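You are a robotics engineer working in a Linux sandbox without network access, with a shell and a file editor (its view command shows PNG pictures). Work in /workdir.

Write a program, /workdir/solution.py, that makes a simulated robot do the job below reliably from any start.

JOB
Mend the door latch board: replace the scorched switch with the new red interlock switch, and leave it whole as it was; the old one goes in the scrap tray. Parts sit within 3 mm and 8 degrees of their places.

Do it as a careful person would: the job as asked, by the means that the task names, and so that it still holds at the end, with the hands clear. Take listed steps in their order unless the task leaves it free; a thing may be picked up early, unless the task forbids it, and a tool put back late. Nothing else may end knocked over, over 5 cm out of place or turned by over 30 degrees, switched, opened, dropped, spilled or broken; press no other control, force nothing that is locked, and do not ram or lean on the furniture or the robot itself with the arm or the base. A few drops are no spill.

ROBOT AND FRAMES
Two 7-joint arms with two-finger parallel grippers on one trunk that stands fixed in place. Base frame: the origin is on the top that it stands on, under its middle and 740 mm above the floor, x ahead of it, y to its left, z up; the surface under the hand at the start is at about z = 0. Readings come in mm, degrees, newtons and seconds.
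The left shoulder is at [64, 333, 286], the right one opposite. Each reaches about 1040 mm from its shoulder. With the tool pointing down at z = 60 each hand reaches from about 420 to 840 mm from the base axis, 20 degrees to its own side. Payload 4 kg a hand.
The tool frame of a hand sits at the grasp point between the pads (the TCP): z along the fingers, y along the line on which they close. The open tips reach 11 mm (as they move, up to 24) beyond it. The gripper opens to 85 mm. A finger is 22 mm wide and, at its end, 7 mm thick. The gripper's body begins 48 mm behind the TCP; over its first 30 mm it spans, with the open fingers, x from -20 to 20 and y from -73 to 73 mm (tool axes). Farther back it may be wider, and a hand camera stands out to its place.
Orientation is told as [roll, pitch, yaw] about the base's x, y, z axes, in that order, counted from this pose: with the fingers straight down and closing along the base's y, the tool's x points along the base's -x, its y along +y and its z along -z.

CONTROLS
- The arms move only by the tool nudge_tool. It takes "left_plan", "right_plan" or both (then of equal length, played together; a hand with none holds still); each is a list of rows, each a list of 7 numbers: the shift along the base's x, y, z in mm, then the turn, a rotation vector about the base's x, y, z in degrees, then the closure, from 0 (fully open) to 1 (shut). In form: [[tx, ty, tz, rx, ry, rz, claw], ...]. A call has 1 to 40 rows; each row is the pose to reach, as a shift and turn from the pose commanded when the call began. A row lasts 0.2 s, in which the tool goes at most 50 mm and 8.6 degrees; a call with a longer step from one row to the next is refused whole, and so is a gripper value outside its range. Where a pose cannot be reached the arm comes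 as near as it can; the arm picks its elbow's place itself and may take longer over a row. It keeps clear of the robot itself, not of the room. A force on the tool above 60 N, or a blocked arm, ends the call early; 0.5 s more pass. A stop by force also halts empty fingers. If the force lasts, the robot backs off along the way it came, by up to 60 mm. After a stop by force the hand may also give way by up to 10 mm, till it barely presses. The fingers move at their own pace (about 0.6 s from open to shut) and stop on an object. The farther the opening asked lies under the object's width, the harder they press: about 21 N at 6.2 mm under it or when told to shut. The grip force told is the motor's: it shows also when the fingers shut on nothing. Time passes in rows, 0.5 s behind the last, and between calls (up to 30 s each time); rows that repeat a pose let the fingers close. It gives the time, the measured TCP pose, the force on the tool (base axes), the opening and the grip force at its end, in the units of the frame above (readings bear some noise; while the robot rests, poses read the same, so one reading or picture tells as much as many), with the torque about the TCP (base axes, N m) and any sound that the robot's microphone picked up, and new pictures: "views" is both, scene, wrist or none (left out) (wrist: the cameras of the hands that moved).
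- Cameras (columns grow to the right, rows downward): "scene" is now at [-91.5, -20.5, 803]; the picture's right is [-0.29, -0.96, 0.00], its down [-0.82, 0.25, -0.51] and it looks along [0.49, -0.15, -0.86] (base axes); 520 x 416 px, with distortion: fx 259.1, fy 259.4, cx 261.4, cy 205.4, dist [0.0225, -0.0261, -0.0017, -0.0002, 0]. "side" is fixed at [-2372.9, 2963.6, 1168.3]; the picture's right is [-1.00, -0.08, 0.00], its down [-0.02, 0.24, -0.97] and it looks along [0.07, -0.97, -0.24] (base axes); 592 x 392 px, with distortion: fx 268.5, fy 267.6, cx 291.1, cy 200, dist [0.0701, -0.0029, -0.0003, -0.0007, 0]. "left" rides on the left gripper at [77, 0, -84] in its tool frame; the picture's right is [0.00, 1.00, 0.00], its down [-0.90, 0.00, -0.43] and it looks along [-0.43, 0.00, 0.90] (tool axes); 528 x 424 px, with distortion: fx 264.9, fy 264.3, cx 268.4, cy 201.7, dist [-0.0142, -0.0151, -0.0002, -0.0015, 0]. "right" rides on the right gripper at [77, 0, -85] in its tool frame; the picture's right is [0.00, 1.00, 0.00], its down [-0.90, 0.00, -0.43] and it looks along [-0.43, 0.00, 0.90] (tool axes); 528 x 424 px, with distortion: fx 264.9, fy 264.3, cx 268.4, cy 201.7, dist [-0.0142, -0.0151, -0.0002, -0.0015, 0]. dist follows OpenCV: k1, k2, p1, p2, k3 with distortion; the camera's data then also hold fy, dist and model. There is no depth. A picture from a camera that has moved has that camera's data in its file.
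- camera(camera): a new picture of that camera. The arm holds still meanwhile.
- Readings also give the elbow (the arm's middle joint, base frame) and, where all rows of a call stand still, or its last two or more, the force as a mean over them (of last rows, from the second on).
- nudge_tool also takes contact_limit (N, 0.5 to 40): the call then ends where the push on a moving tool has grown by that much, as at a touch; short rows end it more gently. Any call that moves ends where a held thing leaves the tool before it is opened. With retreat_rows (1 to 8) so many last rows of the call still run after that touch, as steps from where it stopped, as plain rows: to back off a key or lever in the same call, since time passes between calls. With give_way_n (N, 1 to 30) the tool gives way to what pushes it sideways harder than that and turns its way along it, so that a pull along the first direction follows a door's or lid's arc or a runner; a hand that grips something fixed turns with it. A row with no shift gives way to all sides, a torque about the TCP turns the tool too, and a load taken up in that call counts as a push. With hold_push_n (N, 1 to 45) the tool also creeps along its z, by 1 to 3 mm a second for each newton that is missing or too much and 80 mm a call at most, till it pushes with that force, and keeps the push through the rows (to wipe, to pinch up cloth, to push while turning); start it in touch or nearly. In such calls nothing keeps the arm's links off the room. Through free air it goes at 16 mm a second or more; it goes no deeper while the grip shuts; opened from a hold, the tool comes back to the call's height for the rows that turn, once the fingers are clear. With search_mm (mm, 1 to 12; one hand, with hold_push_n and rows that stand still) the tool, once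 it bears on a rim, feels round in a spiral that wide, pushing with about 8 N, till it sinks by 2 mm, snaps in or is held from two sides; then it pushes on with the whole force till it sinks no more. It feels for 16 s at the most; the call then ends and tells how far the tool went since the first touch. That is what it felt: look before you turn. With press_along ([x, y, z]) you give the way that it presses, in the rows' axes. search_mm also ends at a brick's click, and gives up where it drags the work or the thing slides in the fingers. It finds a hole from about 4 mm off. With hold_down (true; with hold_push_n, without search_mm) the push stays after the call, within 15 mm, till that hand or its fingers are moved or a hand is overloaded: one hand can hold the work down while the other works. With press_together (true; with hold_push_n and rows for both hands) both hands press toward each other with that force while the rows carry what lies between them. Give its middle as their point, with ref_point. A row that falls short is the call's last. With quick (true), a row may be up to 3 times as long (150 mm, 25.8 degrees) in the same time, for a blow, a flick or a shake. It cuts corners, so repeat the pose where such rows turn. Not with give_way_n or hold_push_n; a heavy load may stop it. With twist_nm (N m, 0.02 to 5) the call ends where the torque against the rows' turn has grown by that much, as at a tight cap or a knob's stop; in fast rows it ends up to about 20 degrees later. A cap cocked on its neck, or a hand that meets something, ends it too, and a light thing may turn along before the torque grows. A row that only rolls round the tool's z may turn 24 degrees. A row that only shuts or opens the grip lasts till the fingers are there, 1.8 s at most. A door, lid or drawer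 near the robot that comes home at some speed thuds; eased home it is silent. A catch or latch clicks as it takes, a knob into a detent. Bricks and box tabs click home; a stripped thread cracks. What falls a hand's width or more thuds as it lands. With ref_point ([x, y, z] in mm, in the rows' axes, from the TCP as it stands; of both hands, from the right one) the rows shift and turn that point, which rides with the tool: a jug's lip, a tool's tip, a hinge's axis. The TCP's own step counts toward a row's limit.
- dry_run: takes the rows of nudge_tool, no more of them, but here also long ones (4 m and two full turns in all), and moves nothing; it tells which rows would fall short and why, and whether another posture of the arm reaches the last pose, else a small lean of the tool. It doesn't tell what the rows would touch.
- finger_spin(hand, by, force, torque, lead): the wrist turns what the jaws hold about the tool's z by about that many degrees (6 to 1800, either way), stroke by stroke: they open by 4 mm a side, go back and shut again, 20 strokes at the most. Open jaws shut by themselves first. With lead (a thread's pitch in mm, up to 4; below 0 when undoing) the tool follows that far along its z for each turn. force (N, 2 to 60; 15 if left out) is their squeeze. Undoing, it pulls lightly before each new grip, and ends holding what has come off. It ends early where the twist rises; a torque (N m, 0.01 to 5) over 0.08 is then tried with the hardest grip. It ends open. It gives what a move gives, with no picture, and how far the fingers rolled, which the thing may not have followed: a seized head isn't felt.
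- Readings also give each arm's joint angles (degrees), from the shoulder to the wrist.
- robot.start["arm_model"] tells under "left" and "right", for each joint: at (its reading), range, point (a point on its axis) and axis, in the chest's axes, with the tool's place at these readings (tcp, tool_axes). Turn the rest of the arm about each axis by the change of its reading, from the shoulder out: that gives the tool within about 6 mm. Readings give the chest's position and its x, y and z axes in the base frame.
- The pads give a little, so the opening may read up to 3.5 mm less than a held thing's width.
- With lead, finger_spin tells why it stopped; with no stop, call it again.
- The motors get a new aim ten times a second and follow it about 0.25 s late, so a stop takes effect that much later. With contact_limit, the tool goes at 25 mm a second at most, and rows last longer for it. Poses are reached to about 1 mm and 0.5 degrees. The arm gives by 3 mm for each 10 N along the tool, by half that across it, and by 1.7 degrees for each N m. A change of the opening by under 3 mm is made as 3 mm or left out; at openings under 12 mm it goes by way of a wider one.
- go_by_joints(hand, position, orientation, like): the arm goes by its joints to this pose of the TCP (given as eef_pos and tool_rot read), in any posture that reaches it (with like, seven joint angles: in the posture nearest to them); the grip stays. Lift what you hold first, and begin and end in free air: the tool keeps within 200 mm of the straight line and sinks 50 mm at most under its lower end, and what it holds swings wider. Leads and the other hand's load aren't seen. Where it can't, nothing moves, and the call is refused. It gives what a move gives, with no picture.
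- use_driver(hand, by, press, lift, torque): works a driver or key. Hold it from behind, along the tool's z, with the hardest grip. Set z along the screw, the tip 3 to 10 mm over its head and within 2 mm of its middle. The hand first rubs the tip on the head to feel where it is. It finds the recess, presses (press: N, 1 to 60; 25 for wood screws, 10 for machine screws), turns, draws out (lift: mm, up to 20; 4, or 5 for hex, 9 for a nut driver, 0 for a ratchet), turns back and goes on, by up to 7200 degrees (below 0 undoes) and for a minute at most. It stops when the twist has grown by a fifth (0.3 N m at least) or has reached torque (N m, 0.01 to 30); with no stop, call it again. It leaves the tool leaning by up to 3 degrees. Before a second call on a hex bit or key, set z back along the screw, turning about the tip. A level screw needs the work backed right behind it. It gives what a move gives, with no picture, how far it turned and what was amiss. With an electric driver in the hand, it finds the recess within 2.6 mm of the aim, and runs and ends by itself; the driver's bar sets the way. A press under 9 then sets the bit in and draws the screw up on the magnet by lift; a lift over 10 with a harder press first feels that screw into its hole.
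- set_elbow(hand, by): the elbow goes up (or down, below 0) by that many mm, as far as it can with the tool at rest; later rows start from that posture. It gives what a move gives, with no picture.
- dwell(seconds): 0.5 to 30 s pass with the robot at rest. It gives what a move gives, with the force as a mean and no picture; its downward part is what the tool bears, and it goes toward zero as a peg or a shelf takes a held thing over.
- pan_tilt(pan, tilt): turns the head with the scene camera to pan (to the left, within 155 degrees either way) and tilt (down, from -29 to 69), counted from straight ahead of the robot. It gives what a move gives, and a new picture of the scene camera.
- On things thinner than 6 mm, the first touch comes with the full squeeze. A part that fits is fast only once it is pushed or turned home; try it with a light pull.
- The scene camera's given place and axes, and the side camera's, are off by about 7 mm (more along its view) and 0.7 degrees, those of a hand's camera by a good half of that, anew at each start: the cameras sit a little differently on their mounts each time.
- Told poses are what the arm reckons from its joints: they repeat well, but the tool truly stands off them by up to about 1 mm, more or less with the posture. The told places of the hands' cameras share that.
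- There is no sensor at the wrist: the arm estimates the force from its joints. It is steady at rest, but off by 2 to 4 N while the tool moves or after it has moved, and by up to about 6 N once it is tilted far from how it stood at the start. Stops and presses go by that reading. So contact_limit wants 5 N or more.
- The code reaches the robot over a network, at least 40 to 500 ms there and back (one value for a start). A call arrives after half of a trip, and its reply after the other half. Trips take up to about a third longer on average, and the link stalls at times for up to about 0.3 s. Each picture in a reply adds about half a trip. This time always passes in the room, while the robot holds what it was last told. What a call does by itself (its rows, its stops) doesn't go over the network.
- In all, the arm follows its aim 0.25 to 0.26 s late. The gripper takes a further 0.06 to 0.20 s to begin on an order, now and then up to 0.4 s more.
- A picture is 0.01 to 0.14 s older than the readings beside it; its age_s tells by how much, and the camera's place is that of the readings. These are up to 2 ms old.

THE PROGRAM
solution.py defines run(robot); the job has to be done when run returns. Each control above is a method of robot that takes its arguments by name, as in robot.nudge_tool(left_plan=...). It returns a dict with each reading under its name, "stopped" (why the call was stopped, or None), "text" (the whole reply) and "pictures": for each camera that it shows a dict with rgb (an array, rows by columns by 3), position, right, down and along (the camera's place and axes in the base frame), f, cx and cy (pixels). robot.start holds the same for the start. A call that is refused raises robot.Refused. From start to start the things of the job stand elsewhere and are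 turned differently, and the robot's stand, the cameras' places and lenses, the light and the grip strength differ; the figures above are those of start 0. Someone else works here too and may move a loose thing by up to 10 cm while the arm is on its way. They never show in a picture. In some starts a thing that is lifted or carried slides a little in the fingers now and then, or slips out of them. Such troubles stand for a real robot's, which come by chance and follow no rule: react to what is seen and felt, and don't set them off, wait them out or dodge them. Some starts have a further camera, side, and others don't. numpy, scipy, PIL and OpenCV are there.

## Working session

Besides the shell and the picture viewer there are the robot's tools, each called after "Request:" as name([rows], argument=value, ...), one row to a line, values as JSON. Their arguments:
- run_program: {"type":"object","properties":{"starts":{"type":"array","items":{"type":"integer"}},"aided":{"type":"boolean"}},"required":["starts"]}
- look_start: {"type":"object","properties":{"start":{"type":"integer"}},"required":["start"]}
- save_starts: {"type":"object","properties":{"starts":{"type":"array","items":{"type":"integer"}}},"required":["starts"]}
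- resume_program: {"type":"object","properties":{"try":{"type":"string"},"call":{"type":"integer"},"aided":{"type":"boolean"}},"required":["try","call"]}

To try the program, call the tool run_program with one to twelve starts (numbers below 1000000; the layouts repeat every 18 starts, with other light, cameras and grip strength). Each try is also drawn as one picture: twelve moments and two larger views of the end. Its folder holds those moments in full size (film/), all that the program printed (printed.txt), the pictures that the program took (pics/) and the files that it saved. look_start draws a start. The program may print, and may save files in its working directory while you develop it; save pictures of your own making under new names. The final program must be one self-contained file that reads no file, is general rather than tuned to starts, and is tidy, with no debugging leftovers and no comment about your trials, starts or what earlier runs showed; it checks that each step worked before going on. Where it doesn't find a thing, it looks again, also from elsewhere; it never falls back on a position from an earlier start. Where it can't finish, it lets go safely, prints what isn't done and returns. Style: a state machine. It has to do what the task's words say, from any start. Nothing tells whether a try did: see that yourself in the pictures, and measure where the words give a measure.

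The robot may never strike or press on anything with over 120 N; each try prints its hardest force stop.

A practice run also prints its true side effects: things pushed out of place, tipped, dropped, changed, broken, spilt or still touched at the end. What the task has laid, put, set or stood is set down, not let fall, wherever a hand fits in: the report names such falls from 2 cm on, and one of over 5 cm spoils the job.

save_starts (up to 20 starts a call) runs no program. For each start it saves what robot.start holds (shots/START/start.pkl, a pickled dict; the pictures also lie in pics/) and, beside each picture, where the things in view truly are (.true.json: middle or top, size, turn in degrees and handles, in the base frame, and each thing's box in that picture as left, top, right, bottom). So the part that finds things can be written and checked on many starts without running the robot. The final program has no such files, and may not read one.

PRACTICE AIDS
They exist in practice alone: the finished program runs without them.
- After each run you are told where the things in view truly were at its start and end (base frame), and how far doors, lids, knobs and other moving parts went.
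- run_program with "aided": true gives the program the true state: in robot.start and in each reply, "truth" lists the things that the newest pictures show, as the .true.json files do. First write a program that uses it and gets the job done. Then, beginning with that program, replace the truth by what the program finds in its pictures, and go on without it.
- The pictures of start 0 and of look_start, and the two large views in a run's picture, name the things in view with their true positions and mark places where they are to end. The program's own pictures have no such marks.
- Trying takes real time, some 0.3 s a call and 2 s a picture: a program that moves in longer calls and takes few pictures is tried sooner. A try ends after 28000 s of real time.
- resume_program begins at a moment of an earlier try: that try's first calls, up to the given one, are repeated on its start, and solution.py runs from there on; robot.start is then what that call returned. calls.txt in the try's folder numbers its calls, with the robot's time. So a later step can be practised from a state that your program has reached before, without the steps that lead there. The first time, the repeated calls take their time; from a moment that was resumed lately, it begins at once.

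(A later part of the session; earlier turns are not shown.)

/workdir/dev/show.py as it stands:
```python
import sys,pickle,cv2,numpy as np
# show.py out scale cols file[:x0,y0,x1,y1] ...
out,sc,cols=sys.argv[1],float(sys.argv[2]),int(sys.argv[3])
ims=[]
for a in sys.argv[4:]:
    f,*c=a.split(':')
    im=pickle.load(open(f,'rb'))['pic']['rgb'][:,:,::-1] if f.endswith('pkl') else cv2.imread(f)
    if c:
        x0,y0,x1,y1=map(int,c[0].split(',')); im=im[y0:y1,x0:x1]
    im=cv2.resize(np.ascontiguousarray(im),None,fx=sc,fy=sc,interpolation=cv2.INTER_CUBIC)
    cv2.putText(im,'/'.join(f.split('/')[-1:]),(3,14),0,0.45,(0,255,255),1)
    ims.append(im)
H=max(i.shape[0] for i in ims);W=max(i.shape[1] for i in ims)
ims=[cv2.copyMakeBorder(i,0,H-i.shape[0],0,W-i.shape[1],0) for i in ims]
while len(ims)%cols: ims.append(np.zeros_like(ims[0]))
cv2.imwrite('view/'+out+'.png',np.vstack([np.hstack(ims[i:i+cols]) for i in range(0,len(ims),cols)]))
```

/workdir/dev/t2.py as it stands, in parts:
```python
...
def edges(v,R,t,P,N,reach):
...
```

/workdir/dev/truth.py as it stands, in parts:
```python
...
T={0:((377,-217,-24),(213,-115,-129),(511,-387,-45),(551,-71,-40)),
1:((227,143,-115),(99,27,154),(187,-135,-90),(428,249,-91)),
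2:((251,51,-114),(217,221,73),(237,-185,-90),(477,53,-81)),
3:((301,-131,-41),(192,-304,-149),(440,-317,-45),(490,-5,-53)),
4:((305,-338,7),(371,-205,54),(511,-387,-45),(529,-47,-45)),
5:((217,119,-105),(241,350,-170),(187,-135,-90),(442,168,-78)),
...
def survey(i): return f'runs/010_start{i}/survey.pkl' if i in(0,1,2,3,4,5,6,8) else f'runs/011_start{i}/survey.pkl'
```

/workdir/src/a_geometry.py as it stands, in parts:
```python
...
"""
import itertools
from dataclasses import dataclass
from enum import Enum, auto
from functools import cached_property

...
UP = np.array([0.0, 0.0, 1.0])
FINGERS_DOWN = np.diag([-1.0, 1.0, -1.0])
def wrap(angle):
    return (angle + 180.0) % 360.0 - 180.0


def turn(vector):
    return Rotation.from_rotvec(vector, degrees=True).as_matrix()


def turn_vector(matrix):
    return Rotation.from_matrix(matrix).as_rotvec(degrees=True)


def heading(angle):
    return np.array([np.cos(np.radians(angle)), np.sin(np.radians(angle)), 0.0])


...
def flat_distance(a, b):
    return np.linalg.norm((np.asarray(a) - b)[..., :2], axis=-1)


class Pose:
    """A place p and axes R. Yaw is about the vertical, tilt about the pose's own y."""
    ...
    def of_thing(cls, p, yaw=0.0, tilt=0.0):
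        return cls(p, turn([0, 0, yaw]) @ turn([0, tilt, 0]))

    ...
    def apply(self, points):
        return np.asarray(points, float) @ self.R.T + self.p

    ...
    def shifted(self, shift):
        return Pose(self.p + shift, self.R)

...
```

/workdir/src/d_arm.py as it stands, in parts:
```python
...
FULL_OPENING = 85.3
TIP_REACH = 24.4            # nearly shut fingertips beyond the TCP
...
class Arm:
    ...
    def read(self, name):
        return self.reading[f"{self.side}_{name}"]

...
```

View /workdir/view/a.png

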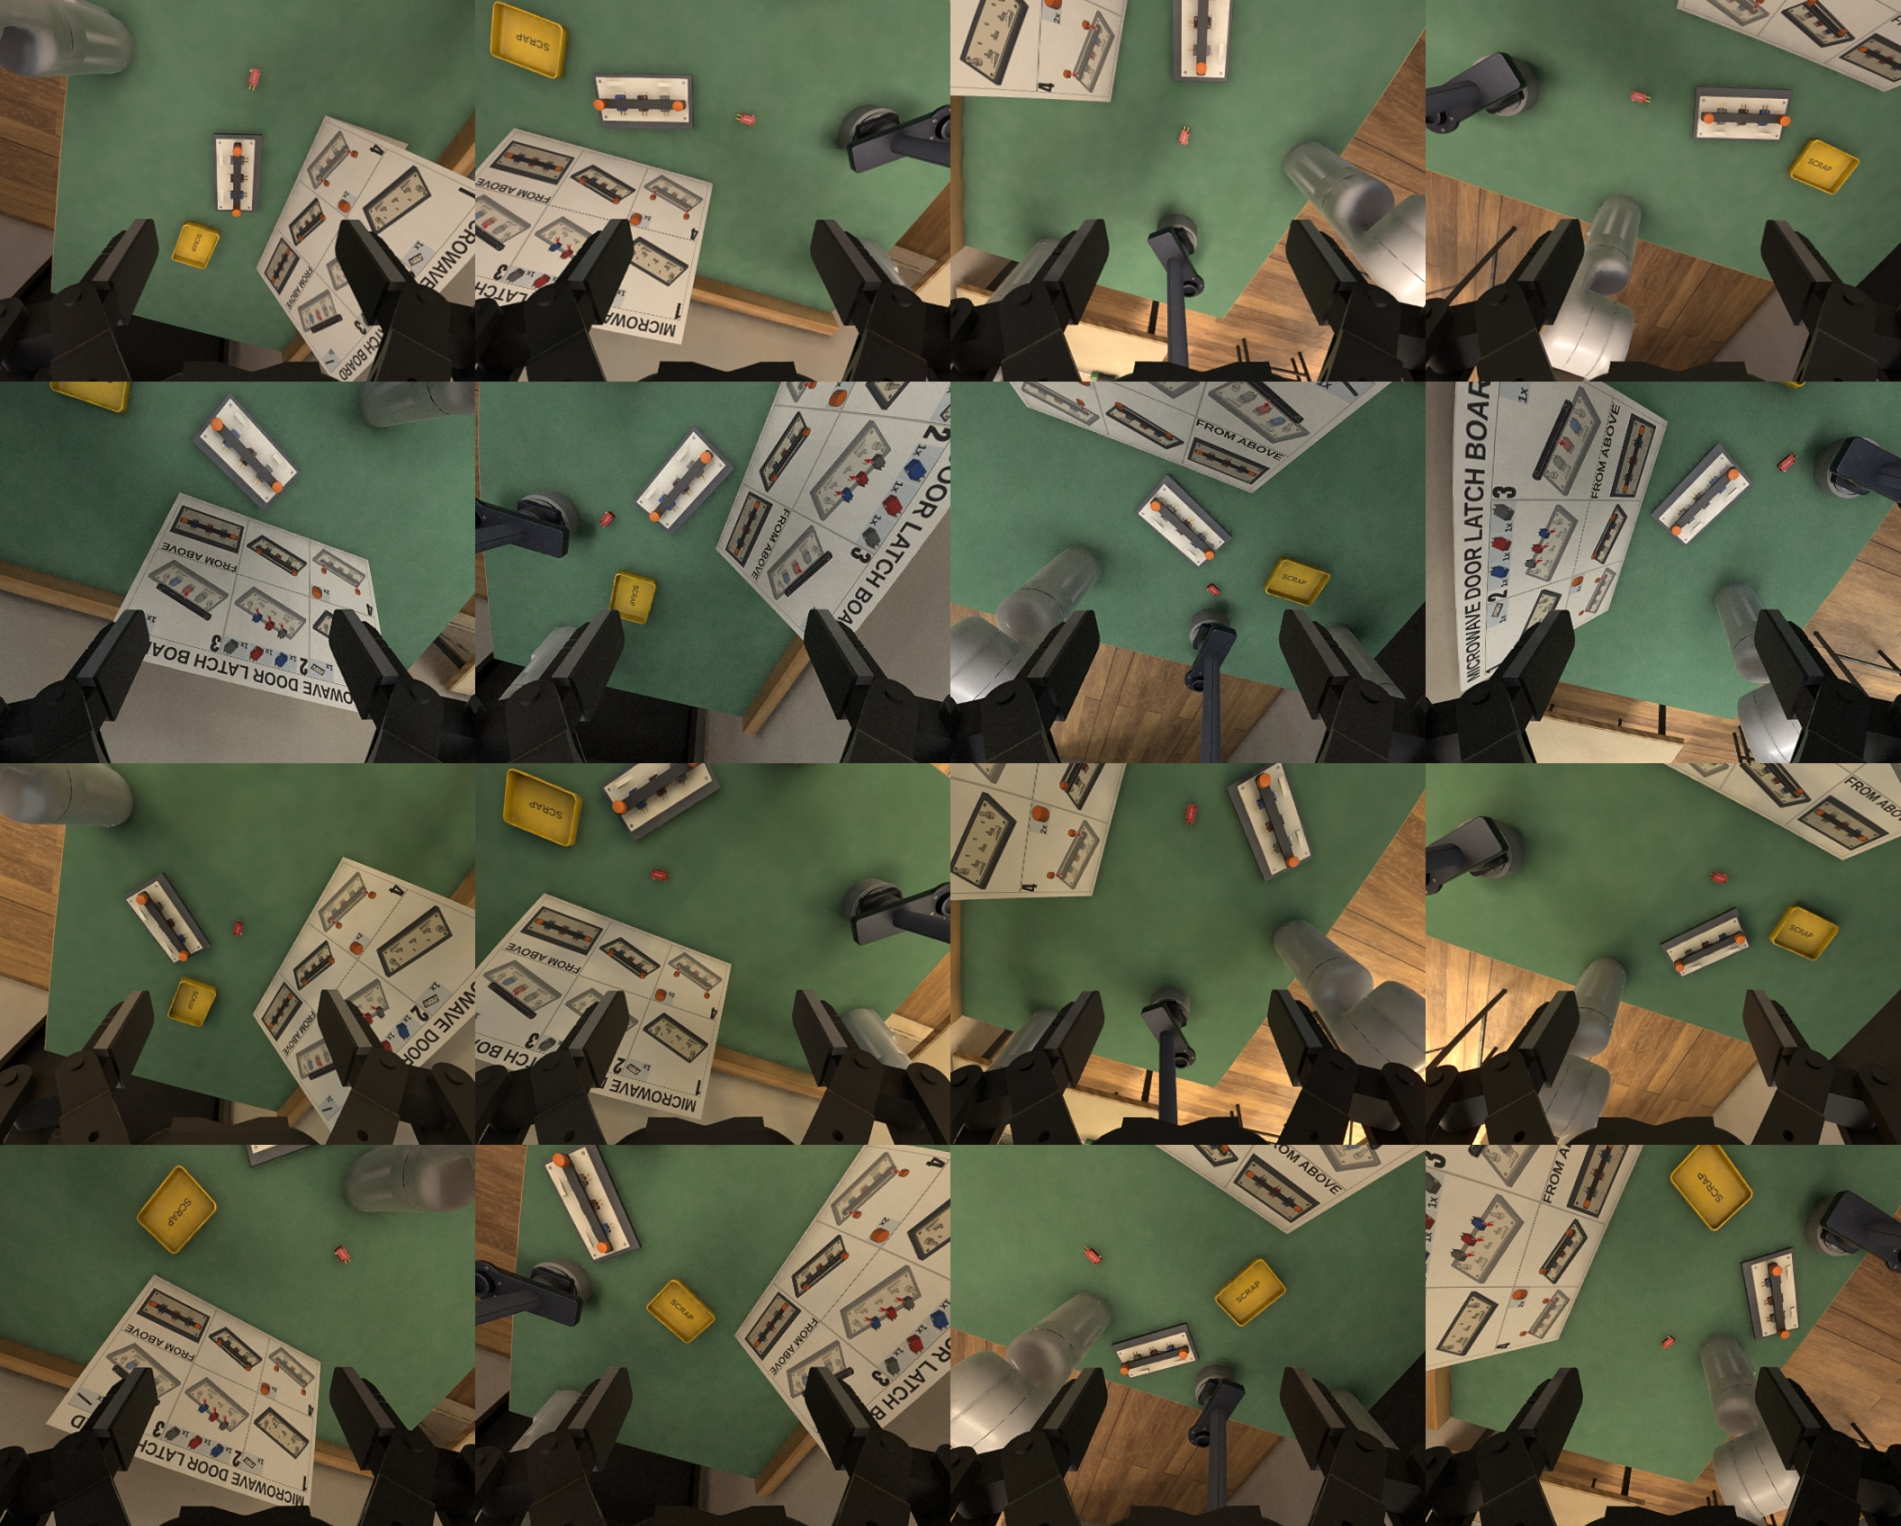

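```bash
cd /workdir && cat > dev/stats.py <<'E'
import sys; sys.path.insert(0,'dev')
from truth import *
exec(open('src/a_geometry.py').read())
import pickle
np.set_printoptions(precision=2,suppress=True,linewidth=200)
def proj(p,P):
    R=np.array([p['right'],p['down'],p['along']]).T
    return cv2.projectPoints(np.array(P,float).reshape(-1,3),cv2.Rodrigues(R.T)[0],-R.T@p['position'],np.array([[p['f'],0,p['cx']],[0,p['fy'],p['cy']],[0,0,1]]),p['dist'])[0][:,0]
for i in T:
    b,s,t,l=T[i]; out={}
    for d in pickle.load(open(survey(i),'rb')):
        p=d['pic']; rgb=cv2.GaussianBlur(p['rgb'].astype(np.float32),(0,0),.7)+4
        top=rgb[:240]; g=(top[...,1]>top[...,0]*1.1)&(top[...,1]>top[...,2]*1.05); tab=np.median(top[g],0)
        L=np.log(rgb/tab); F=np.dstack([L[...,0]-L[...,1],L[...,2]-L[...,1],L[...,1]])
        out.setdefault('tab',[]).append(tab)
        out.setdefault('sd',[]).append(np.percentile(np.abs(F[:240][g]),95,axis=0))
        B=Pose.of_thing([b[0],b[1],0],b[2])
        for n,P,r,key in(('plate',B.apply([0,-10,19]),8,lambda f:f[:,2]),('red',[s[0],s[1],10],9,lambda f:f[:,0]),('cap',B.apply([68,0,55]),9,lambda f:f[:,0]),('tray',[t[0],t[1],4],9,lambda f:-f[:,1])):
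            u,v=proj(p,P)[0].round().astype(int)
            if 12<u<515 and 12<v<230:
                f=F[v-r:v+r,u-r:u+r].reshape(-1,3); out.setdefault(n,[]).append(np.median(f[np.argsort(-key(f))[:40]],0))
    print(i,*[f'{k}{np.median(v,0).round(0 if k=="tab" else 2)}' for k,v in sorted(out.items())])
E
python3 dev/stats.py; python3 dev/show.py a 1 3 runs/004_start0/{cap0_pre,cap0_up,bar_pre,bar_up,old_pre,old_up,cap0_set,bar_air,d0}.pkl
```

```text
0 cap[ 0.88 -0.56 -0.04] plate[0.31 0.15 0.5 ] red[ 0.84  0.17 -0.16] sd[0.03 0.02 0.19] tab[ 94. 115.  85.] tray[ 0.48 -0.86  0.2 ]
1 cap[ 0.84 -0.38  0.13] plate[0.32 0.15 0.66] red[ 1.06  0.16 -0.4 ] sd[0.06 0.04 0.29] tab[ 81. 106.  84.] tray[ 0.47 -0.86  0.21]
2 cap[ 0.83 -0.35  0.12] plate[0.32 0.15 0.63] red[ 0.9   0.16 -0.14] sd[0.05 0.03 0.3 ] tab[ 89. 117.  85.] tray[ 0.47 -0.78  0.23]
3 cap[ 0.87 -0.52 -0.12] plate[0.32 0.14 0.51] red[ 0.93  0.18 -0.21] sd[0.07 0.04 0.27] tab[ 81. 109.  82.] tray[ 0.48 -0.78  0.3 ]
4 cap[ 0.87 -0.46  0.01] plate[0.3  0.2  0.52] red[ 1.14  0.16 -0.58] sd[0.04 0.05 0.24] tab[77. 94. 63.] tray[ 0.47 -0.78  0.14]
5 cap[ 0.85 -0.44  0.02] plate[0.31 0.16 0.61] red[ 0.88  0.16 -0.13] sd[0.04 0.03 0.31] tab[ 96. 118.  86.] tray[ 0.48 -0.91 -0.01]
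6 cap[ 0.83 -0.31  0.14] plate[0.32 0.15 0.69] red[ 0.88  0.16 -0.18] sd[0.05 0.03 0.37] tab[69. 91. 70.] tray[ 0.48 -0.78  0.3 ]
7 cap[ 0.89 -0.55 -0.01] plate[0.32 0.15 0.59] red[ 0.88  0.19 -0.11] sd[0.05 0.04 0.27] tab[ 79. 103.  77.] tray[ 0.49 -0.87  0.27]
8 cap[ 0.86 -0.44 -0.05] plate[0.32 0.16 0.56] red[ 1.04  0.04 -0.91] sd[0.04 0.02 0.26] tab[ 94. 120.  86.] tray[ 0.48 -0.79  0.22]
9 cap[ 0.89 -0.54  0.05] plate[0.32 0.17 0.56] red[ 0.77  0.22 -0.05] sd[0.04 0.05 0.31] tab[74. 88. 59.] tray[ 0.47 -0.73  0.31]
10 cap[ 0.83 -0.36  0.12] plate[0.32 0.16 0.51] red[ 0.98  0.15 -0.18] sd[0.06 0.04 0.37] tab[ 77. 102.  75.] tray[ 0.47 -0.83  0.28]
11 cap[ 0.83 -0.31  0.06] plate[0.32 0.15 0.63] red[ 1.03  0.17 -0.35] sd[0.04 0.03 0.22] tab[ 84. 106.  81.] tray[ 0.48 -0.82  0.33]
12 cap[ 0.84 -0.34  0.19] plate[0.32 0.16 0.71] red[ 0.94  0.16 -0.3 ] sd[0.04 0.03 0.25] tab[71. 86. 61.] tray[ 0.48 -0.86  0.28]
13 cap[ 0.86 -0.47  0.13] plate[0.31 0.17 0.55] red[ 0.92  0.14 -0.17] sd[0.04 0.03 0.22] tab[81. 98. 67.] tray[ 0.49 -0.96  0.27]
14 cap[ 0.82 -0.32  0.14] plate[0.31 0.15 0.67] red[ 0.95  0.14 -0.29] sd[0.04 0.02 0.28] tab[ 93. 116.  85.] tray[ 0.47 -0.82  0.34]
15 cap[ 0.92 -0.54  0.06] plate[0.35 0.19 0.56] red[0.92 0.14 0.08] sd[0.02 0.05 0.38] tab[60. 67. 43.] tray[ 0.52 -0.85  0.34]
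16 cap[ 0.83 -0.36  0.09] plate[0.32 0.15 0.66] red[ 0.92  0.15 -0.15] sd[0.05 0.03 0.33] tab[ 80. 101.  73.] tray[ 0.47 -0.8   0.29]
17 cap[ 0.83 -0.29  0.11] plate[0.32 0.16 0.63] red[ 0.9   0.17 -0.3 ] sd[0.05 0.03 0.31] tab[ 75. 100.  78.] tray[ 0.47 -0.76  0.42]
```

View /workdir/view/a.png

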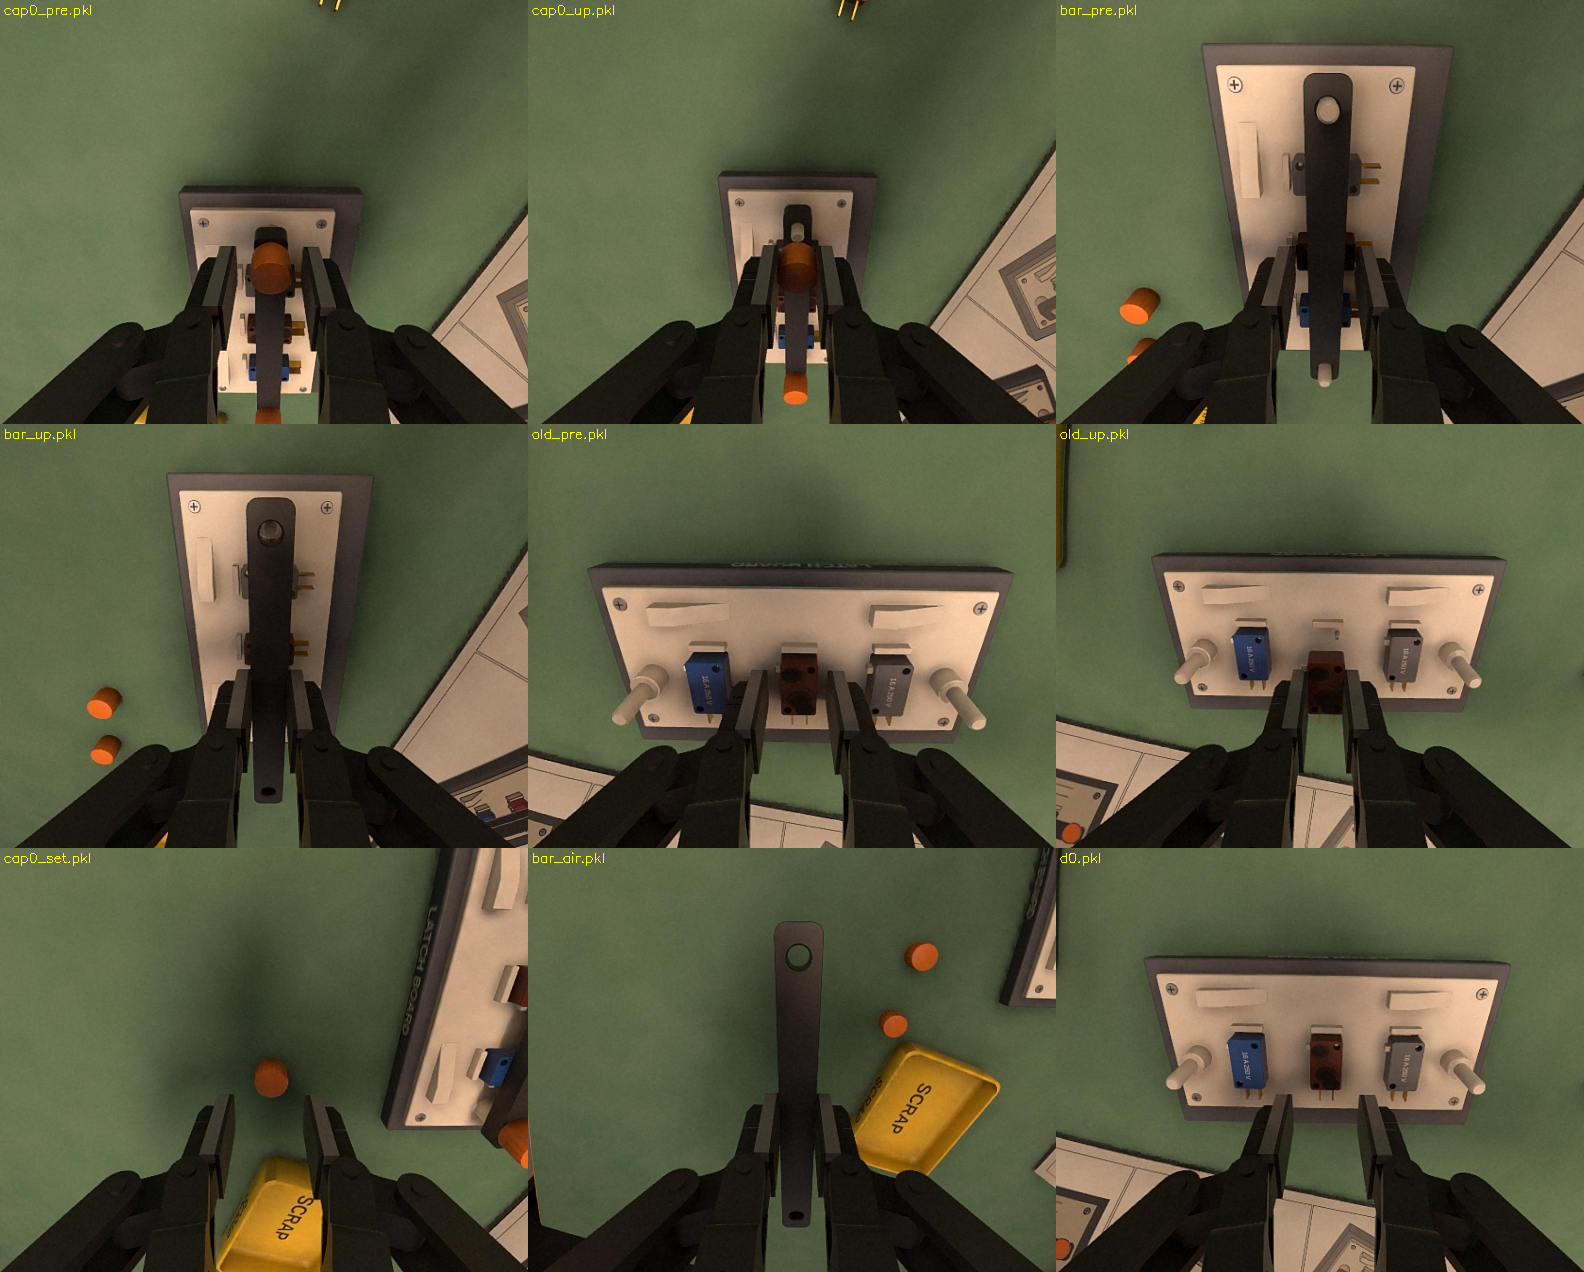

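```bash
cd /workdir && cat > src/b_seeing.py <<'E'

# ----------------------------------------------------------------------------- seeing

MAT_COLOUR = np.array([0.726, 1.0, 0.86], np.float32)      # the green mat in white light
COLOURS = {     # bounds on log(red / green), log(blue / green) and log(brightness)
    "green": ((-0.7, -0.45, -9), (-0.15, 0.05, 9)),
    "white": ((-0.14, -0.25, 0.0), (0.16, 0.2, 9)),
    "dark": ((-0.14, -0.25, -9), (0.2, 0.35, -0.1)),
    "yellow": ((-0.05, -3.0, -9), (0.36, -0.5, 9)),
    "gold": ((-0.05, -3.0, -9), (0.45, -0.28, 9)),
    "orange": ((0.36, -3.0, -9), (3.0, -0.26, 9)),
    "red": ((0.25, -0.26, -9), (3.0, 0.4, 9)),
    "blue": ((-3.0, 0.25, -9), (0.0, 3.0, 9)),
}


class View:
    """One picture of a hand camera, balanced on the mat's colour."""

    def __init__(self, picture, tool, opening, mount):
        axes = np.array([picture["right"], picture["down"], picture["along"]]).T
        self.camera = Pose(picture["position"], Rotation.from_matrix(axes).as_matrix()) @ mount
        self.tool = tool
        self.focal = np.array([picture["f"], picture.get("fy", picture["f"])])
        self.centre = np.array([picture["cx"], picture["cy"]])
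        self.distortion = picture.get("dist", np.zeros(5))
        self.clear = np.ones(picture["rgb"].shape[:2], np.float32)
        for finger in finger_corners(opening):
            self.hide(tool.apply(finger))
        rgb = cv2.GaussianBlur(picture["rgb"].astype(np.float32), (0, 0), 0.7) + 4.0
        self.rgb = rgb / self.mat_colour(rgb) * MAT_COLOUR
        red, green, blue = np.log(self.rgb).transpose(2, 0, 1)
        self.tones = np.dstack([red - green, blue - green, green])

    def mat_colour(self, rgb):
        """The mat is the greenest wide thing in a picture."""
        pixels = rgb[::3, ::3][self.clear[::3, ::3] > 0]
        greenness = np.log(pixels[:, 1] / pixels[:, 0])
        mat = pixels[np.abs(greenness - np.percentile(greenness, 88) + 0.03) < 0.08]
        return np.median(mat, axis=0)

    def project(self, points, camera=None):
        local = (camera or self.camera).local(points)
        x, y = np.moveaxis(local[..., :2] / np.maximum(local[..., 2:], 10.0), -1, 0)
        k1, k2, p1, p2, k3 = self.distortion
        r2 = np.minimum(x * x + y * y, 2.0)
        gain = 1 + r2 * (k1 + r2 * (k2 + r2 * k3)) + 2 * (p1 * y + p2 * x) * (r2 < 2.0)
        return np.stack([x * gain + p2 * r2, y * gain + p1 * r2], axis=-1) * self.focal + self.centre

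    def hide(self, corners, margin=3):
        """Leaves out of account what the convex solid with these corners covers."""
        hull = cv2.convexHull(np.clip(self.project(corners), -9999, 9999).astype(np.int32))
        cv2.fillConvexPoly(self.clear, hull, 0.0)
        cv2.polylines(self.clear, [hull], True, 0.0, 2 * margin)

    def without(self, solids):
        """This view with some more solids hidden."""
        view = copy.copy(self)
        view.clear = self.clear.copy()
        for corners in solids:
            view.hide(corners)
        return view

    def colour(self, name):
        low, high = COLOURS[name]
        return cv2.inRange(self.tones, low, high).astype(np.float32) / 255.0

    def votes(self, colour, pixels):
        """At each pixel 1 for the colour, -1 for another and 0 where nothing is seen."""
        return sample((2.0 * self.colour(colour) - 1.0) * self.clear, pixels)

    def share(self, colour, points):
        """How much of what is seen at these points has the colour."""
        pixels = self.project(points)
        seen = sample(self.clear, pixels)
        return (sample(self.colour(colour), pixels) * seen).sum() / max(seen.sum(), 1.0)


def finger_corners(opening):
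    """The corners of convex solids that hold the fingers and the palm, in the tool frame."""
    gap = opening / 2.0 - 1.0
    tip = TIP_REACH - 13.5 * (opening / FULL_OPENING) ** 2.5
    finger = [(12, gap, tip + 1), (12, gap + 10, tip + 1), (14, gap, tip - 65), (14, gap + 30, tip - 42)]
    link = [(15, gap + 8, tip - 45), (15, gap + 33, tip - 40), (20, 12, -70), (20, 70, -75)]
    solids = [[(x * front, y * side, z) for x, y, z in corners for front in (-1, 1)]
              for corners in (finger, link) for side in (-1, 1)]
    return np.array(solids, float)


def sample(image, pixels, interpolation=cv2.INTER_LINEAR):
    """The picture's values at these pixels; 0 outside it."""
    grid = np.clip(pixels, -9, 9999).astype(np.float32)
    return cv2.remap(image, grid if grid.ndim == 3 else grid[None], None,
                     interpolation).reshape(grid.shape[:-1])


def grid_points(centre, radius, step, z):
    """A level square lattice; rows run along y, columns along x."""
    offsets = np.arange(-int(radius / step), int(radius / step) + 1) * step
    x, y = np.meshgrid(centre[0] + offsets, centre[1] + offsets)
    return np.dstack([x, y, np.full_like(x, z)])


def inside(points, rectangle):
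    x_low, x_high, y_low, y_high = rectangle
    x, y = points[..., 0], points[..., 1]
    return (x >= x_low) & (x <= x_high) & (y >= y_low) & (y <= y_high)


@dataclass(frozen=True)
class Patch:
    """A level area of a thing or round it that has a colour, or with weight < 0 has not."""
    colour: str
    weight: float
    rectangle: tuple
    hole: tuple = (1, 0, 1, 0)

    def covers(self, points):
        return inside(points, self.rectangle) & ~inside(points, self.hole)


def spot(views, shape, centre, radius, floor=0.0, allowed=None):
    """The best match of a shape's colour pattern, seen from above: its score and its pose."""
    reach = max(np.hypot(*np.abs(patch.rectangle).reshape(2, 2).max(1)) for patch in shape.patches)
    points = grid_points(centre, radius + reach, shape.grain, floor + shape.pattern_height)
    pixels = [view.project(points) for view in views]
    seen = np.maximum(sum(sample(view.clear, at) for view, at in zip(views, pixels)), 1.0)
    votes = {colour: sum(view.votes(colour, at) for view, at in zip(views, pixels)) / seen
             for colour in {patch.colour for patch in shape.patches}}
    barred = flat_distance(points, centre) > radius
    if allowed:
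        barred |= ~allowed(points)
    best = (-np.inf, None)
    for yaw in shape.search_yaws:
        local = Pose.of_thing((0, 0, 0), yaw).local(grid_points((0, 0), reach, shape.grain, 0))
        score = 0.0
        for patch in shape.patches:
            kernel = patch.covers(local).astype(np.float32)
            score += cv2.filter2D(votes[patch.colour], -1, kernel * patch.weight / kernel.sum())
        score[barred] = -np.inf
        index = np.unravel_index(score.argmax(), score.shape)
        if score[index] > best[0]:
            best = (score[index], Pose.of_thing(points[index] - shape.pattern_height * UP, yaw))
    return best


class Outline:
    """Points along a shape's silhouette in a view, and the picture's edge next to each."""

    def __init__(self, view, shape, pose, camera, reach):
        self.view = view
        corners = view.project(pose.apply(shape.corners), camera)
        hull = cv2.convexHull(corners.astype(np.float32), returnPoints=False).ravel()
        hull = np.r_[hull, hull[0]]
        sides = np.diff(corners[hull], axis=0)
        run = np.r_[0.0, np.cumsum(np.linalg.norm(sides, axis=1))]
        marks = np.linspace(0.0, run[-1], 201)[1:-1]
        points = np.stack([np.interp(marks, run, column) for column in shape.corners[hull].T], axis=1)
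        normals = sides[np.searchsorted(run, marks) - 1] @ [[0, -1], [1, 0]]
        normals /= np.linalg.norm(normals, axis=1, keepdims=True)
        pixels = view.project(pose.apply(points), camera)
        seen = sample(view.clear, pixels) > 0.99

        across = np.arange(-reach - 1.0, reach + 1.01, 0.25)
        lines = pixels[:, None] + across[:, None] * normals[:, None]
        profiles = sample(shape.contrast(view), lines, cv2.INTER_CUBIC)
        unhidden = sample(view.clear, lines) > 0.99
        fall = (profiles[:, :-4] - profiles[:, 4:]) * unhidden[:, :-4] * unhidden[:, 4:]
        peak = np.clip(fall.argmax(axis=1), 2, fall.shape[1] - 3)
        before, top, after = (fall[np.arange(len(peak)), peak + k] for k in (-2, 0, 2))
        offset = across[peak + 2] + 0.25 * (before - after) / np.minimum(before - 2 * top + after, -1e-6)
        found = seen & (top > shape.least_edge) & (top >= np.maximum(before, after))

        self.seen = seen.sum()
        self.points, self.normals = points[found], normals[found]
        self.edges = (pixels + offset[:, None] * normals)[found]

    def misses(self, pose, camera):
        """By how many pixels the silhouette lies outside the edges."""
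        return ((self.view.project(pose.apply(self.points), camera) - self.edges) * self.normals).sum(1)


@dataclass
class Fit:
    pose: Pose
    mount: Pose         # the correction found for the camera's place
    support: float      # the share of the visible silhouette that lies on an edge


def fit_outline(views, shape, pose, spread, axes=np.eye(3), mount_spread=(0,) * 6, reaches=(8, 4, 2, 2)):
    """Shifts and turns a shape, about `axes` and within `spread`, till it matches the views."""
    scale = np.r_[spread, mount_spread, 0.4]
    free = np.flatnonzero(scale)

    def unpack(values):
        change = np.zeros(len(scale))
        change[free] = values * scale[free]
        moved = Pose(pose.p + axes @ change[:3], turn(axes @ change[3:6]) @ pose.R)
        return moved, Pose(change[6:9], turn(change[9:12])), change[12]

    def misses(values):
        moved, mount, swell = unpack(values)
        return np.concatenate([line.misses(moved, line.view.camera @ mount) + swell for line in lines])

    values = np.zeros(len(free))
    for reach in reaches:
        moved, mount, _ = unpack(values)
        lines = [Outline(view, shape, moved, view.camera @ mount, reach) for view in views]
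        values = least_squares(lambda v: np.r_[misses(v), v * np.r_[np.full(len(v) - 1, 0.3), 1.0]],
                               values, loss="cauchy", f_scale=0.2 * reach, max_nfev=25).x
    seen = max(sum(line.seen for line in lines), 50)
    return Fit(*unpack(values)[:2], (np.abs(misses(values)) < 0.7).sum() / seen)

E
cat > src/c_things.py <<'E'

# ----------------------------------------------------------------------------- things

def block(length, width, bottom, top, radius=0.0):
    """The corners of an upright block with rounded upright edges."""
    angles = np.arange(7.5, 360.0, 15.0) if radius else np.arange(45.0, 360.0, 90.0)
    ring = np.array([np.sign(heading(angle)) * [length / 2 - radius, width / 2 - radius, 0]
                     + radius * heading(angle) for angle in angles])
    return np.vstack([ring + z * UP for z in {bottom, top}])


def lightness(view):
    return view.rgb.mean(axis=2) / 2.0


def redness(view):
    red, green = view.rgb[..., 0], view.rgb[..., 1]
    return 2.0 * (red - green) / (red + green + 0.2)


def yellowness(view):
    red, blue = view.rgb[..., 0], view.rgb[..., 2]
    return 2.0 * (red - blue) / (red + blue + 0.2)


def drabness(view):
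    return redness(view) - 0.6 * view.tones[..., 2]


@dataclass(frozen=True, eq=False)
class Shape:
    """What a kind of thing looks like. Its frame lies in the middle of its underside."""
    corners: np.ndarray         # of the solid whose silhouette is fitted
    contrast: Callable          # a picture in which the thing is lighter than what is round it
    least_edge: float
    patches: tuple              # its colour pattern from above
    pattern_height: float
    grain: float                # the step in which the pattern is sought
    search_yaws: range
    end_mark: tuple = None      # a colour and points that tell one end from the other


PLATE_TOP = 19.0
BOARD = Shape(
    block(163.0, 76.2, PLATE_TOP, PLATE_TOP), lightness, 0.05,
    (Patch("white", 0.45, (-79, 79, -36, 36), (-79, 79, -18, 18)),
     Patch("dark", 0.25, (-90, 90, -48, 48), (-83, 83, -40, 40)),
     Patch("green", 0.3, (-122, 122, -82, 82), (-106, 106, -68, 68))),
    PLATE_TOP, 3.0, range(0, 180, 5),
    ("blue", [(x, y, 29.0) for x in range(34, 47, 2) for y in range(-8, 19, 2)]))
TRAY = Shape(
    block(120.0, 90.0, 24.0, 24.0, 12.0), yellowness, 0.08,
    (Patch("yellow", 0.6, (-55, 55, -40, 40)),
     Patch("yellow", -0.4, (-80, 80, -65, 65), (-66, 66, -51, 51))),
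    14.0, 3.0, range(0, 180, 5))
LEAFLET = Shape(
    np.array([(x, y, z) for x in (-210, 210) for y, z in ((0, 0), (134, 265), (200, 0))], float),
    lightness, 0.05,
    (Patch("white", 0.25, (-205, 205, 4, 24)),
     Patch("green", -0.25, (-205, 205, 4, 24)),
     Patch("green", 0.3, (-210, 210, -20, -4)),
     Patch("green", 0.2, (-245, 245, -4, 20), (-218, 218, -4, 20))),
    0.0, 5.0, range(0, 360, 3))
SWITCH = Shape(
    block(16.0, 28.0, 0.0, 10.3, 1.5), redness, 0.08,
    (Patch("red", 0.6, (-7, 7, -13, 13)),
     Patch("red", -0.4, (-17, 17, -23, 23), (-11, 11, -17, 17))),
    7.0, 1.5, range(0, 180, 10),
    ("gold", [(x, y, 5.0) for x in np.arange(-5, 5.1, 0.5) for y in range(17, 22)]))
BAR = Shape(
    block(158.0, 16.0, 0.0, 10.0, 4.0), drabness, 0.06,
    (Patch("dark", 0.5, (-76, 76, -6, 6)),
     Patch("dark", -0.3, (-76, 76, -22, 22), (-76, 76, -13, 13)),
     Patch("dark", -0.2, (-96, 96, -8, 8), (-84, 84, -8, 8))),
    7.0, 2.0, range(0, 180, 3))
CAP = Shape(
    block(18.0, 18.0, 0.0, 15.0, 9.0), redness, 0.08,
    (Patch("orange", 0.6, (-7, 7, -7, 7)),
     Patch("orange", -0.4, (-21, 21, -21, 21), (-15, 15, -15, 15))),
    8.0, 1.5, range(1))

E
sed -i 's/^import itertools/import copy\nimport itertools/; s/^from functools import cached_property/from typing import Callable/' src/a_geometry.py
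cat > dev/base.py <<'E'
import sys; sys.path.insert(0,'dev')
from truth import *
import pickle,time,glob
for f in sorted(glob.glob('src/[a-z]_*.py')): exec(compile(open(f).read(),f,'exec'))
np.set_printoptions(precision=2,suppress=True,linewidth=200)
def mk(d,mount=None):
    v=View(d['pic'],Pose(*d['tool']),d['opening'],mount or Pose()); v.raw=d['pic']['rgb']; return v
def old(f,mount=None):
    d=pickle.load(open(f,'rb')); r=d.get('r') or d.get('rd') or d
    return d,r
def draw(v,items,scale=1,crop=None):
    im=v.raw.copy(); im[v.clear==0]=im[v.clear==0]//2+np.array([0,0,70],np.uint8)
    x0,y0,x1,y1=crop or (0,0,528,424)
    im=cv2.resize(im[y0:y1,x0:x1],None,fx=scale,fy=scale,interpolation=cv2.INTER_CUBIC)
    for shape,pose in items:
        p=(v.project(pose.apply(shape.corners))-[x0,y0]+.5)*scale-.5
        h=cv2.convexHull(np.clip(p*16,-1e5,1e5).astype(np.int32)); cv2.polylines(im,[h],True,(0,255,255),1,cv2.LINE_AA,4)
    return im
def save(ims,cols,name='a'):
    H=max(i.shape[0] for i in ims);W=max(i.shape[1] for i in ims)
    ims=[cv2.copyMakeBorder(i,0,H-i.shape[0],0,W-i.shape[1],0) for i in ims]
    while len(ims)%cols: ims.append(np.zeros_like(ims[0]))
    cv2.imwrite(f'view/{name}.png',np.vstack([np.hstack(ims[i:i+cols]) for i in range(0,len(ims),cols)])[:,:,::-1])
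E
cat > dev/t4.py <<'E'
exec(open('dev/base.py').read())
for i in T:
    b,s,t,l=T[i]; vs=[mk(d) for d in pickle.load(open(survey(i),'rb'))]; c=vs[0].tool.p; t0=time.time()
    sc,L=spot(vs,LEAFLET,c,520); Lt=Pose.of_thing([l[0],l[1],0],l[2])
    out=f'{i} leaf {sc:.2f} {Lt.local(L.p)[:2].round()} {wrap(L.yaw-l[2]):.0f} {time.time()-t0:.1f}s'
    vs=[v.without([L.apply(LEAFLET.corners)]) for v in vs]
    for n,sh,tr in(('B',BOARD,b),('T',TRAY,t),('S',SWITCH,s)):
        t0=time.time(); r=[spot([v],sh,c,480) for v in vs]
        out+=f' | {n} '+' '.join(f'{sc:.2f}:{flat_distance(p.p,np.r_[tr[:2],0]):.0f}' for sc,p in r)+f' {time.time()-t0:.1f}s'
    print(out)
E
python3 dev/t4.py; python3 -c "
import pickle
d=pickle.load(open('/workdir/runs/004_start0/d0.pkl','rb')); print({k:(list(v) if isinstance(v,dict) else v) for k,v in d.items()})"
```

```text
0 leaf 0.83 [ -1. -94.] -2 1.5s | B 0.81:5 0.85:9 0.57:11 0.81:7 2.0s | T 0.97:4 0.96:6 0.24:716 0.97:8 2.1s | S 0.98:12 1.00:7 0.98:4 0.99:9 2.5s
1 leaf 0.84 [ -1. -97.] 1 1.6s | B 0.70:6 0.76:9 0.73:6 0.77:2 2.1s | T 0.43:2 0.71:6 0.87:7 0.24:535 2.2s | S 0.22:233 1.00:6 0.99:3 1.00:3 2.5s
2 leaf 0.89 [  3. -97.] 0 1.6s | B 0.77:4 0.79:4 0.75:2 0.78:5 2.1s | T 0.98:3 1.00:7 1.00:6 0.27:18 2.2s | S 1.00:3 0.67:11 1.00:8 1.00:3 2.6s
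3 leaf 0.91 [ -3. -95.] -1 1.6s | B 0.79:6 0.81:6 0.80:3 0.79:4 2.2s | T 1.00:4 1.00:5 0.41:23 1.00:5 2.3s | S 1.00:7 0.99:1 1.00:6 0.99:9 2.6s
4 leaf 0.93 [  2. -94.] -0 1.7s | B 0.73:7 0.61:5 0.73:6 0.71:8 2.2s | T 0.94:6 0.97:10 0.24:689 0.99:6 2.3s | S 1.00:8 1.00:8 1.00:4 1.00:5 2.6s
5 leaf 0.90 [  -0. -100.] 0 1.6s | B 0.75:2 0.77:4 0.77:4 0.78:4 2.2s | T 0.31:11 0.53:12 0.81:4 0.24:567 2.2s | S 0.99:5 0.94:4 0.98:5 0.97:5 2.5s
6 leaf 0.92 [  3. -94.] -0 1.6s | B 0.71:2 0.77:2 0.72:2 0.78:1 2.1s | T 1.00:5 1.00:3 1.00:5 0.53:21 2.2s | S 1.00:5 0.60:3 0.99:5 0.99:5 2.4s
7 leaf 0.86 [  6. -94.] -0 1.5s | B 0.78:8 0.82:3 0.62:5 0.78:9 2.1s | T 0.95:13 0.99:9 0.24:696 0.97:7 2.2s | S 0.99:11 0.99:7 0.99:3 0.99:11 2.6s
8 leaf 0.93 [  3. -94.] 2 1.6s | B 0.87:5 0.85:2 0.81:2 0.77:5 2.1s | T 1.00:6 0.66:8 0.99:3 1.00:3 2.3s | S 1.00:2 1.00:7 0.99:6 0.23:503 2.8s
9 leaf 0.90 [  1. -95.] 1 1.8s | B 0.81:11 0.80:9 0.78:6 0.80:8 2.4s | T 0.81:6 0.99:6 1.00:8 0.63:18 2.5s | S 0.55:11 0.99:14 0.98:6 0.99:6 2.9s
10 leaf 0.94 [  -8. -100.] 0 1.7s | B 0.52:3 0.64:8 0.61:9 0.63:6 2.4s | T 1.00:4 1.00:5 1.00:6 0.31:27 2.4s | S 0.99:7 0.24:642 1.00:9 0.99:4 2.7s
11 leaf 0.96 [  5. -95.] -0 1.7s | B 0.84:5 0.81:6 0.71:1 0.58:2 2.2s | T 1.00:7 0.24:19 1.00:5 1.00:1 2.4s | S 1.00:4 0.94:5 0.99:6 0.99:4 2.7s
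12 leaf 0.90 [ -3. -99.] 0 1.7s | B 0.50:8 0.57:1 0.61:6 0.55:12 2.2s | T 1.00:7 1.00:4 1.00:4 0.27:30 2.3s | S 0.99:9 0.99:2 0.99:6 0.99:11 2.6s
13 leaf 0.95 [  0. -97.] 1 1.6s | B 0.16:441 0.54:7 0.62:2 0.72:7 2.1s | T 1.00:3 1.00:2 1.00:2 0.93:3 2.3s | S 0.99:8 0.23:488 1.00:1 0.98:5 2.5s
14 leaf 0.94 [  -6. -101.] -1 1.5s | B 0.71:3 0.75:3 0.72:3 0.69:3 2.2s | T 1.00:3 0.45:7 1.00:3 1.00:1 2.3s | S 0.99:5 0.99:5 0.97:5 0.99:6 2.6s
15 leaf 0.87 [  2. -98.] -1 1.6s | B 0.82:10 0.81:8 0.79:5 0.80:8 2.1s | T 1.00:10 0.43:17 1.00:4 1.00:4 2.3s | S 1.00:9 0.98:10 0.99:4 0.23:467 2.7s
16 leaf 0.92 [  3. -99.] 1 1.7s | B 0.61:6 0.61:7 0.59:3 0.70:3 2.1s | T 1.00:7 1.00:2 1.00:4 0.36:25 2.1s | S 0.99:5 0.23:514 0.99:4 0.97:6 2.5s
17 leaf 0.93 [ -5. -99.] -0 1.6s | B 0.60:2 0.75:4 0.67:4 0.70:4 2.0s | T 1.00:2 0.59:23 1.00:4 1.00:2 1.9s | S 1.00:5 1.00:3 0.99:3 0.23:526 2.1s
{'pic': ['position', 'right', 'down', 'along', 'f', 'cx', 'cy', 'fy', 'dist', 'model', 'age_s', 'rgb'], 'rep': ['stopped', 'text', 'time', 'left_eef_pos', 'left_tool_rot', 'left_contact_force', 'left_moment', 'left_opening', 'left_gripper_force', 'left_joint angles', 'left_elbow', 'right_eef_pos', 'right_tool_rot', 'right_contact_force', 'right_moment', 'right_opening', 'right_gripper_force', 'right_joint angles', 'right_elbow', 'chest position', 'chest axes', 'head pan, tilt', 'truth', 'arm_model', "right joints allow a turn about the tool's z of", 'left_mean force', 'right_mean force', 'heard', 'stopped in row 8 (right hand)', 'stopped in row 7 (right hand)'], 'truth': [{'name': 'latch board', 'centre': [377.0, -217.0, 24.0], 'size': [180.0, 100.0, 48.0], 'yaw': -24.0, 'tilt': 0, 'foot_top_z': [0.0, 48.0]}, {'name': 'grey monitor switch', 'centre': [344.0, -198.0, 24.0], 'size': [19.0, 36.0, 10.0], 'yaw':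 -24.0, 'tilt': 0, 'foot_top_z': [19.0, 29.0]}, {'name': 'red interlock switch', 'centre': [213.0, -115.0, 5.0], 'size': [19.0, 36.0, 10.0], 'yaw': -129.0, 'tilt': 0, 'foot_top_z': [0.0, 10.0]}, {'name': 'blue sensing switch', 'centre': [417.0, -230.0, 24.0], 'size': [19.0, 36.0, 10.0], 'yaw': -24.0, 'tilt': 0, 'foot_top_z': [19.0, 29.0]}, {'name': 'keeper bar', 'centre': [401.0, -450.0, 5.0], 'size': [158.0, 16.0, 10.0], 'yaw': -24.0, 'tilt': 0, 'foot_top_z': [0.0, 10.0]}, {'name': 'retainer cap', 'centre': [380.0, -350.0, 8.0], 'size': [18.0, 18.0, 15.0], 'yaw': -24.0, 'tilt': 0, 'foot_top_z': [0.0, 15.0]}, {'name': 'retainer cap', 'centre': [421.0, -381.0, 8.0], 'size': [18.0, 18.0, 15.0], 'yaw': -24.0, 'tilt': 0, 'foot_top_z': [0.0, 15.0]}, {'name': 'scorched switch', 'centre': [380.0, -214.0, 24.0], 'size': [19.0, 36.0, 10.0], 'yaw': -24.0, 'tilt': 0, 'foot_top_z': [19.0, 29.0]}, {'name': 'scrap', 'top': [511.0, -387.0, 4.0], 'size': [114.0, 84.0], 'yaw': -45.0}, {'name': 'leaflet', 'centre': [551.0, -71.0, 133.0], 'size': [420.0, 193.0, 265.0], 'yaw': -40.0, 'tilt': 0, 'foot_top_z': [0.0, 265.0]}, {'name': 'scrap tray', 'centre': [511.0, -387.0, 12.0], 'size': [120.0, 90.0, 24.0], 'yaw': -45.0, 'tilt': 0, 'foot_top_z': [0.0, 24.0]}]}
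```

```bash
cd /workdir && cat >> dev/base.py <<'E'
def ov(f,mount=None,side='right'):
    d=pickle.load(open(f,'rb')); r=d['rep']
    tool=Pose(r[side+'_eef_pos'],Rotation.from_euler('xyz',r[side+'_tool_rot'],degrees=True).as_matrix()@FINGERS_DOWN)
    v=View(d['pic'],tool,r[side+'_opening'],mount or Pose()); v.raw=d['pic']['rgb']; v.opening=r[side+'_opening']; v.name=f.split('/')[-1][:-4]; return v
E
cat > dev/t5.py <<'E'
exec(open('dev/base.py').read())
F=[f'runs/002_start0/{n}.pkl' for n in('b0','b1','b2','b3','b4')]
vs=[ov(f) for f in F]
for v in vs: print(v.name,v.tool.p,round(v.tool.yaw),v.opening)
B0=Pose.of_thing([377,-217,0],-24)@Pose([0,-4.8,0])
t0=time.time()
f=fit_outline(vs,BOARD,B0.shifted([4,3,0]),(10,10,0,0,0,5),mount_spread=(5,5,8,1,1,1),reaches=(20,12,6,3,2,2))
print(f.pose.p,f.pose.yaw,B0.p,f.mount.p,turn_vector(f.mount.R),f.support,time.time()-t0)
M=f.mount; B=f.pose; ims=[]
for n in 'cap0_pre cap0_grip cap0_up cap1_pre cap1_up bar_pre bar_up old_pre old_up d0 d1 e0 e1 e2 e3 e4 e5 e6 e7 e8 e9 f0 f1'.split():
    v=ov(f'runs/004_start0/{n}.pkl',M); t0=time.time()
    g=fit_outline([v],BOARD,B.shifted([2,-1,0]),(5,5,0,0,0,2))
    print(n,v.tool.p,round(v.tool.yaw),v.opening,B.local(g.pose.p),round(g.pose.yaw-B.yaw,2),round(g.support,2),round(time.time()-t0,2))
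    if n in('cap0_pre','bar_up','old_up','d0','e3'): ims.append(draw(v,[(BOARD,g.pose)]))
ims.append(draw(mk(pickle.load(open(survey(0),'rb'))[1]),[]))
save(ims,3); pickle.dump((M.p,M.R,B.p,B.R),open('dev/m0.pkl','wb'))
E
python3 dev/t5.py
```

```text
b0 [ 375.1 -221.9  117.4] 66 85.3
b1 [ 381.7 -205.7   80.9] 66 85.3
b2 [ 374.6 -221.1   82.5] 66 85.3
b3 [ 380.5 -219.1   99. ] -24 85.3
b4 [ 406.9 -230.4   91.4] -24 85.3
[ 375.02 -222.07    0.  ] -23.660972824105215 [ 375.05 -221.39    0.  ] [-0.16 -4.2   6.52] [ 0.32 -0.16 -0.86] 0.8359293873312564 0.20159292221069336
cap0_pre [ 314.8 -190.    66. ] -24 30.4 [-1.05  3.7   0.  ] 1.96 0.62 0.03
cap0_grip [ 315.2 -189.6   66.1] -24 18.0 [-1.08  3.68  0.  ] 2.01 0.61 0.03
cap0_up [ 315.2 -189.6   90.5] -24 18.0 [-1.    2.37  0.  ] 1.13 0.74 0.03
cap1_pre [ 438.7 -245.2   65.6] -24 29.3 [ 0.13 -0.22  0.  ] 0.07 0.93 0.02
cap1_up [ 439.  -244.6   91. ] -24 18.0 [ 0.01 -0.28  0.  ] 0.07 0.95 0.02
bar_pre [ 377.3 -217.9   55.1] -24 28.1 [0.11 0.67 0.  ] 0.08 0.94 0.03
bar_up [ 377.4 -217.4   80.4] -24 15.9 [0.24 0.56 0.  ] 0.1 0.95 0.02
old_pre [ 378.3 -215.1   45.2] 66 27.3 [-0.22 -0.21  0.  ] 0.06 0.91 0.03
old_up [ 378.5 -214.6   70.3] 66 15.9 [-0.24 -0.32  0.  ] 0.01 0.92 0.02
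d0 [ 382.3 -204.7   69.8] 66 30.4 [-0.14 -0.11  0.  ] -0.01 0.95 0.02
d1 [ 384.2 -201.5   68.6] 66 30.4 [-0.28 -0.21  0.  ] 0.05 0.95 0.03
e0 [ 378.4 -213.1   89.4] 66 30.4 [-0.13 -0.3   0.  ] 0.07 0.95 0.02
e1 [ 383.9 -203.8   65.4] 66 30.4 [-0.12 -0.37  0.  ] 0.05 0.95 0.02
e2 [ 385.  -200.7   65.1] 66 30.4 [ 0.06 -0.35  0.  ] 0.05 0.95 0.02
e3 [ 370.3 -233.1   77.9] 66 30.4 [-0.1  -0.11  0.  ] 0.03 0.9 0.03
e4 [ 380.9 -216.4   89.1] 20 30.4 [-0.16  0.14  0.  ] 0.04 1.0 0.03
e5 [ 380.6 -218.1   89.1] -24 30.4 [0.05 0.55 0.  ] 0.11 0.97 0.03
e6 [ 407.3 -230.6   81.6] -24 30.4 [0.06 0.1  0.  ] 0.06 0.95 0.02
e7 [ 402.  -229.    82.1] -32 30.4 [0.27 0.06 0.  ] 0.1 0.96 0.02
e8 [ 402.2 -229.    82. ] -32 30.4 [0.23 0.13 0.  ] 0.1 0.96 0.02
e9 [ 402.1 -229.    82. ] -32 30.4 [0.25 0.12 0.  ] 0.1 0.96 0.02
f0 [ 431.1 -463.6   60.2] -24 30.4 [ 2.23 -0.11  0.  ] 0.0 0.0 0.02
f1 [ 402.2 -443.2   70. ] 66 30.4 [-1.52 -0.52  0.  ] 1.64 0.22 0.03
```

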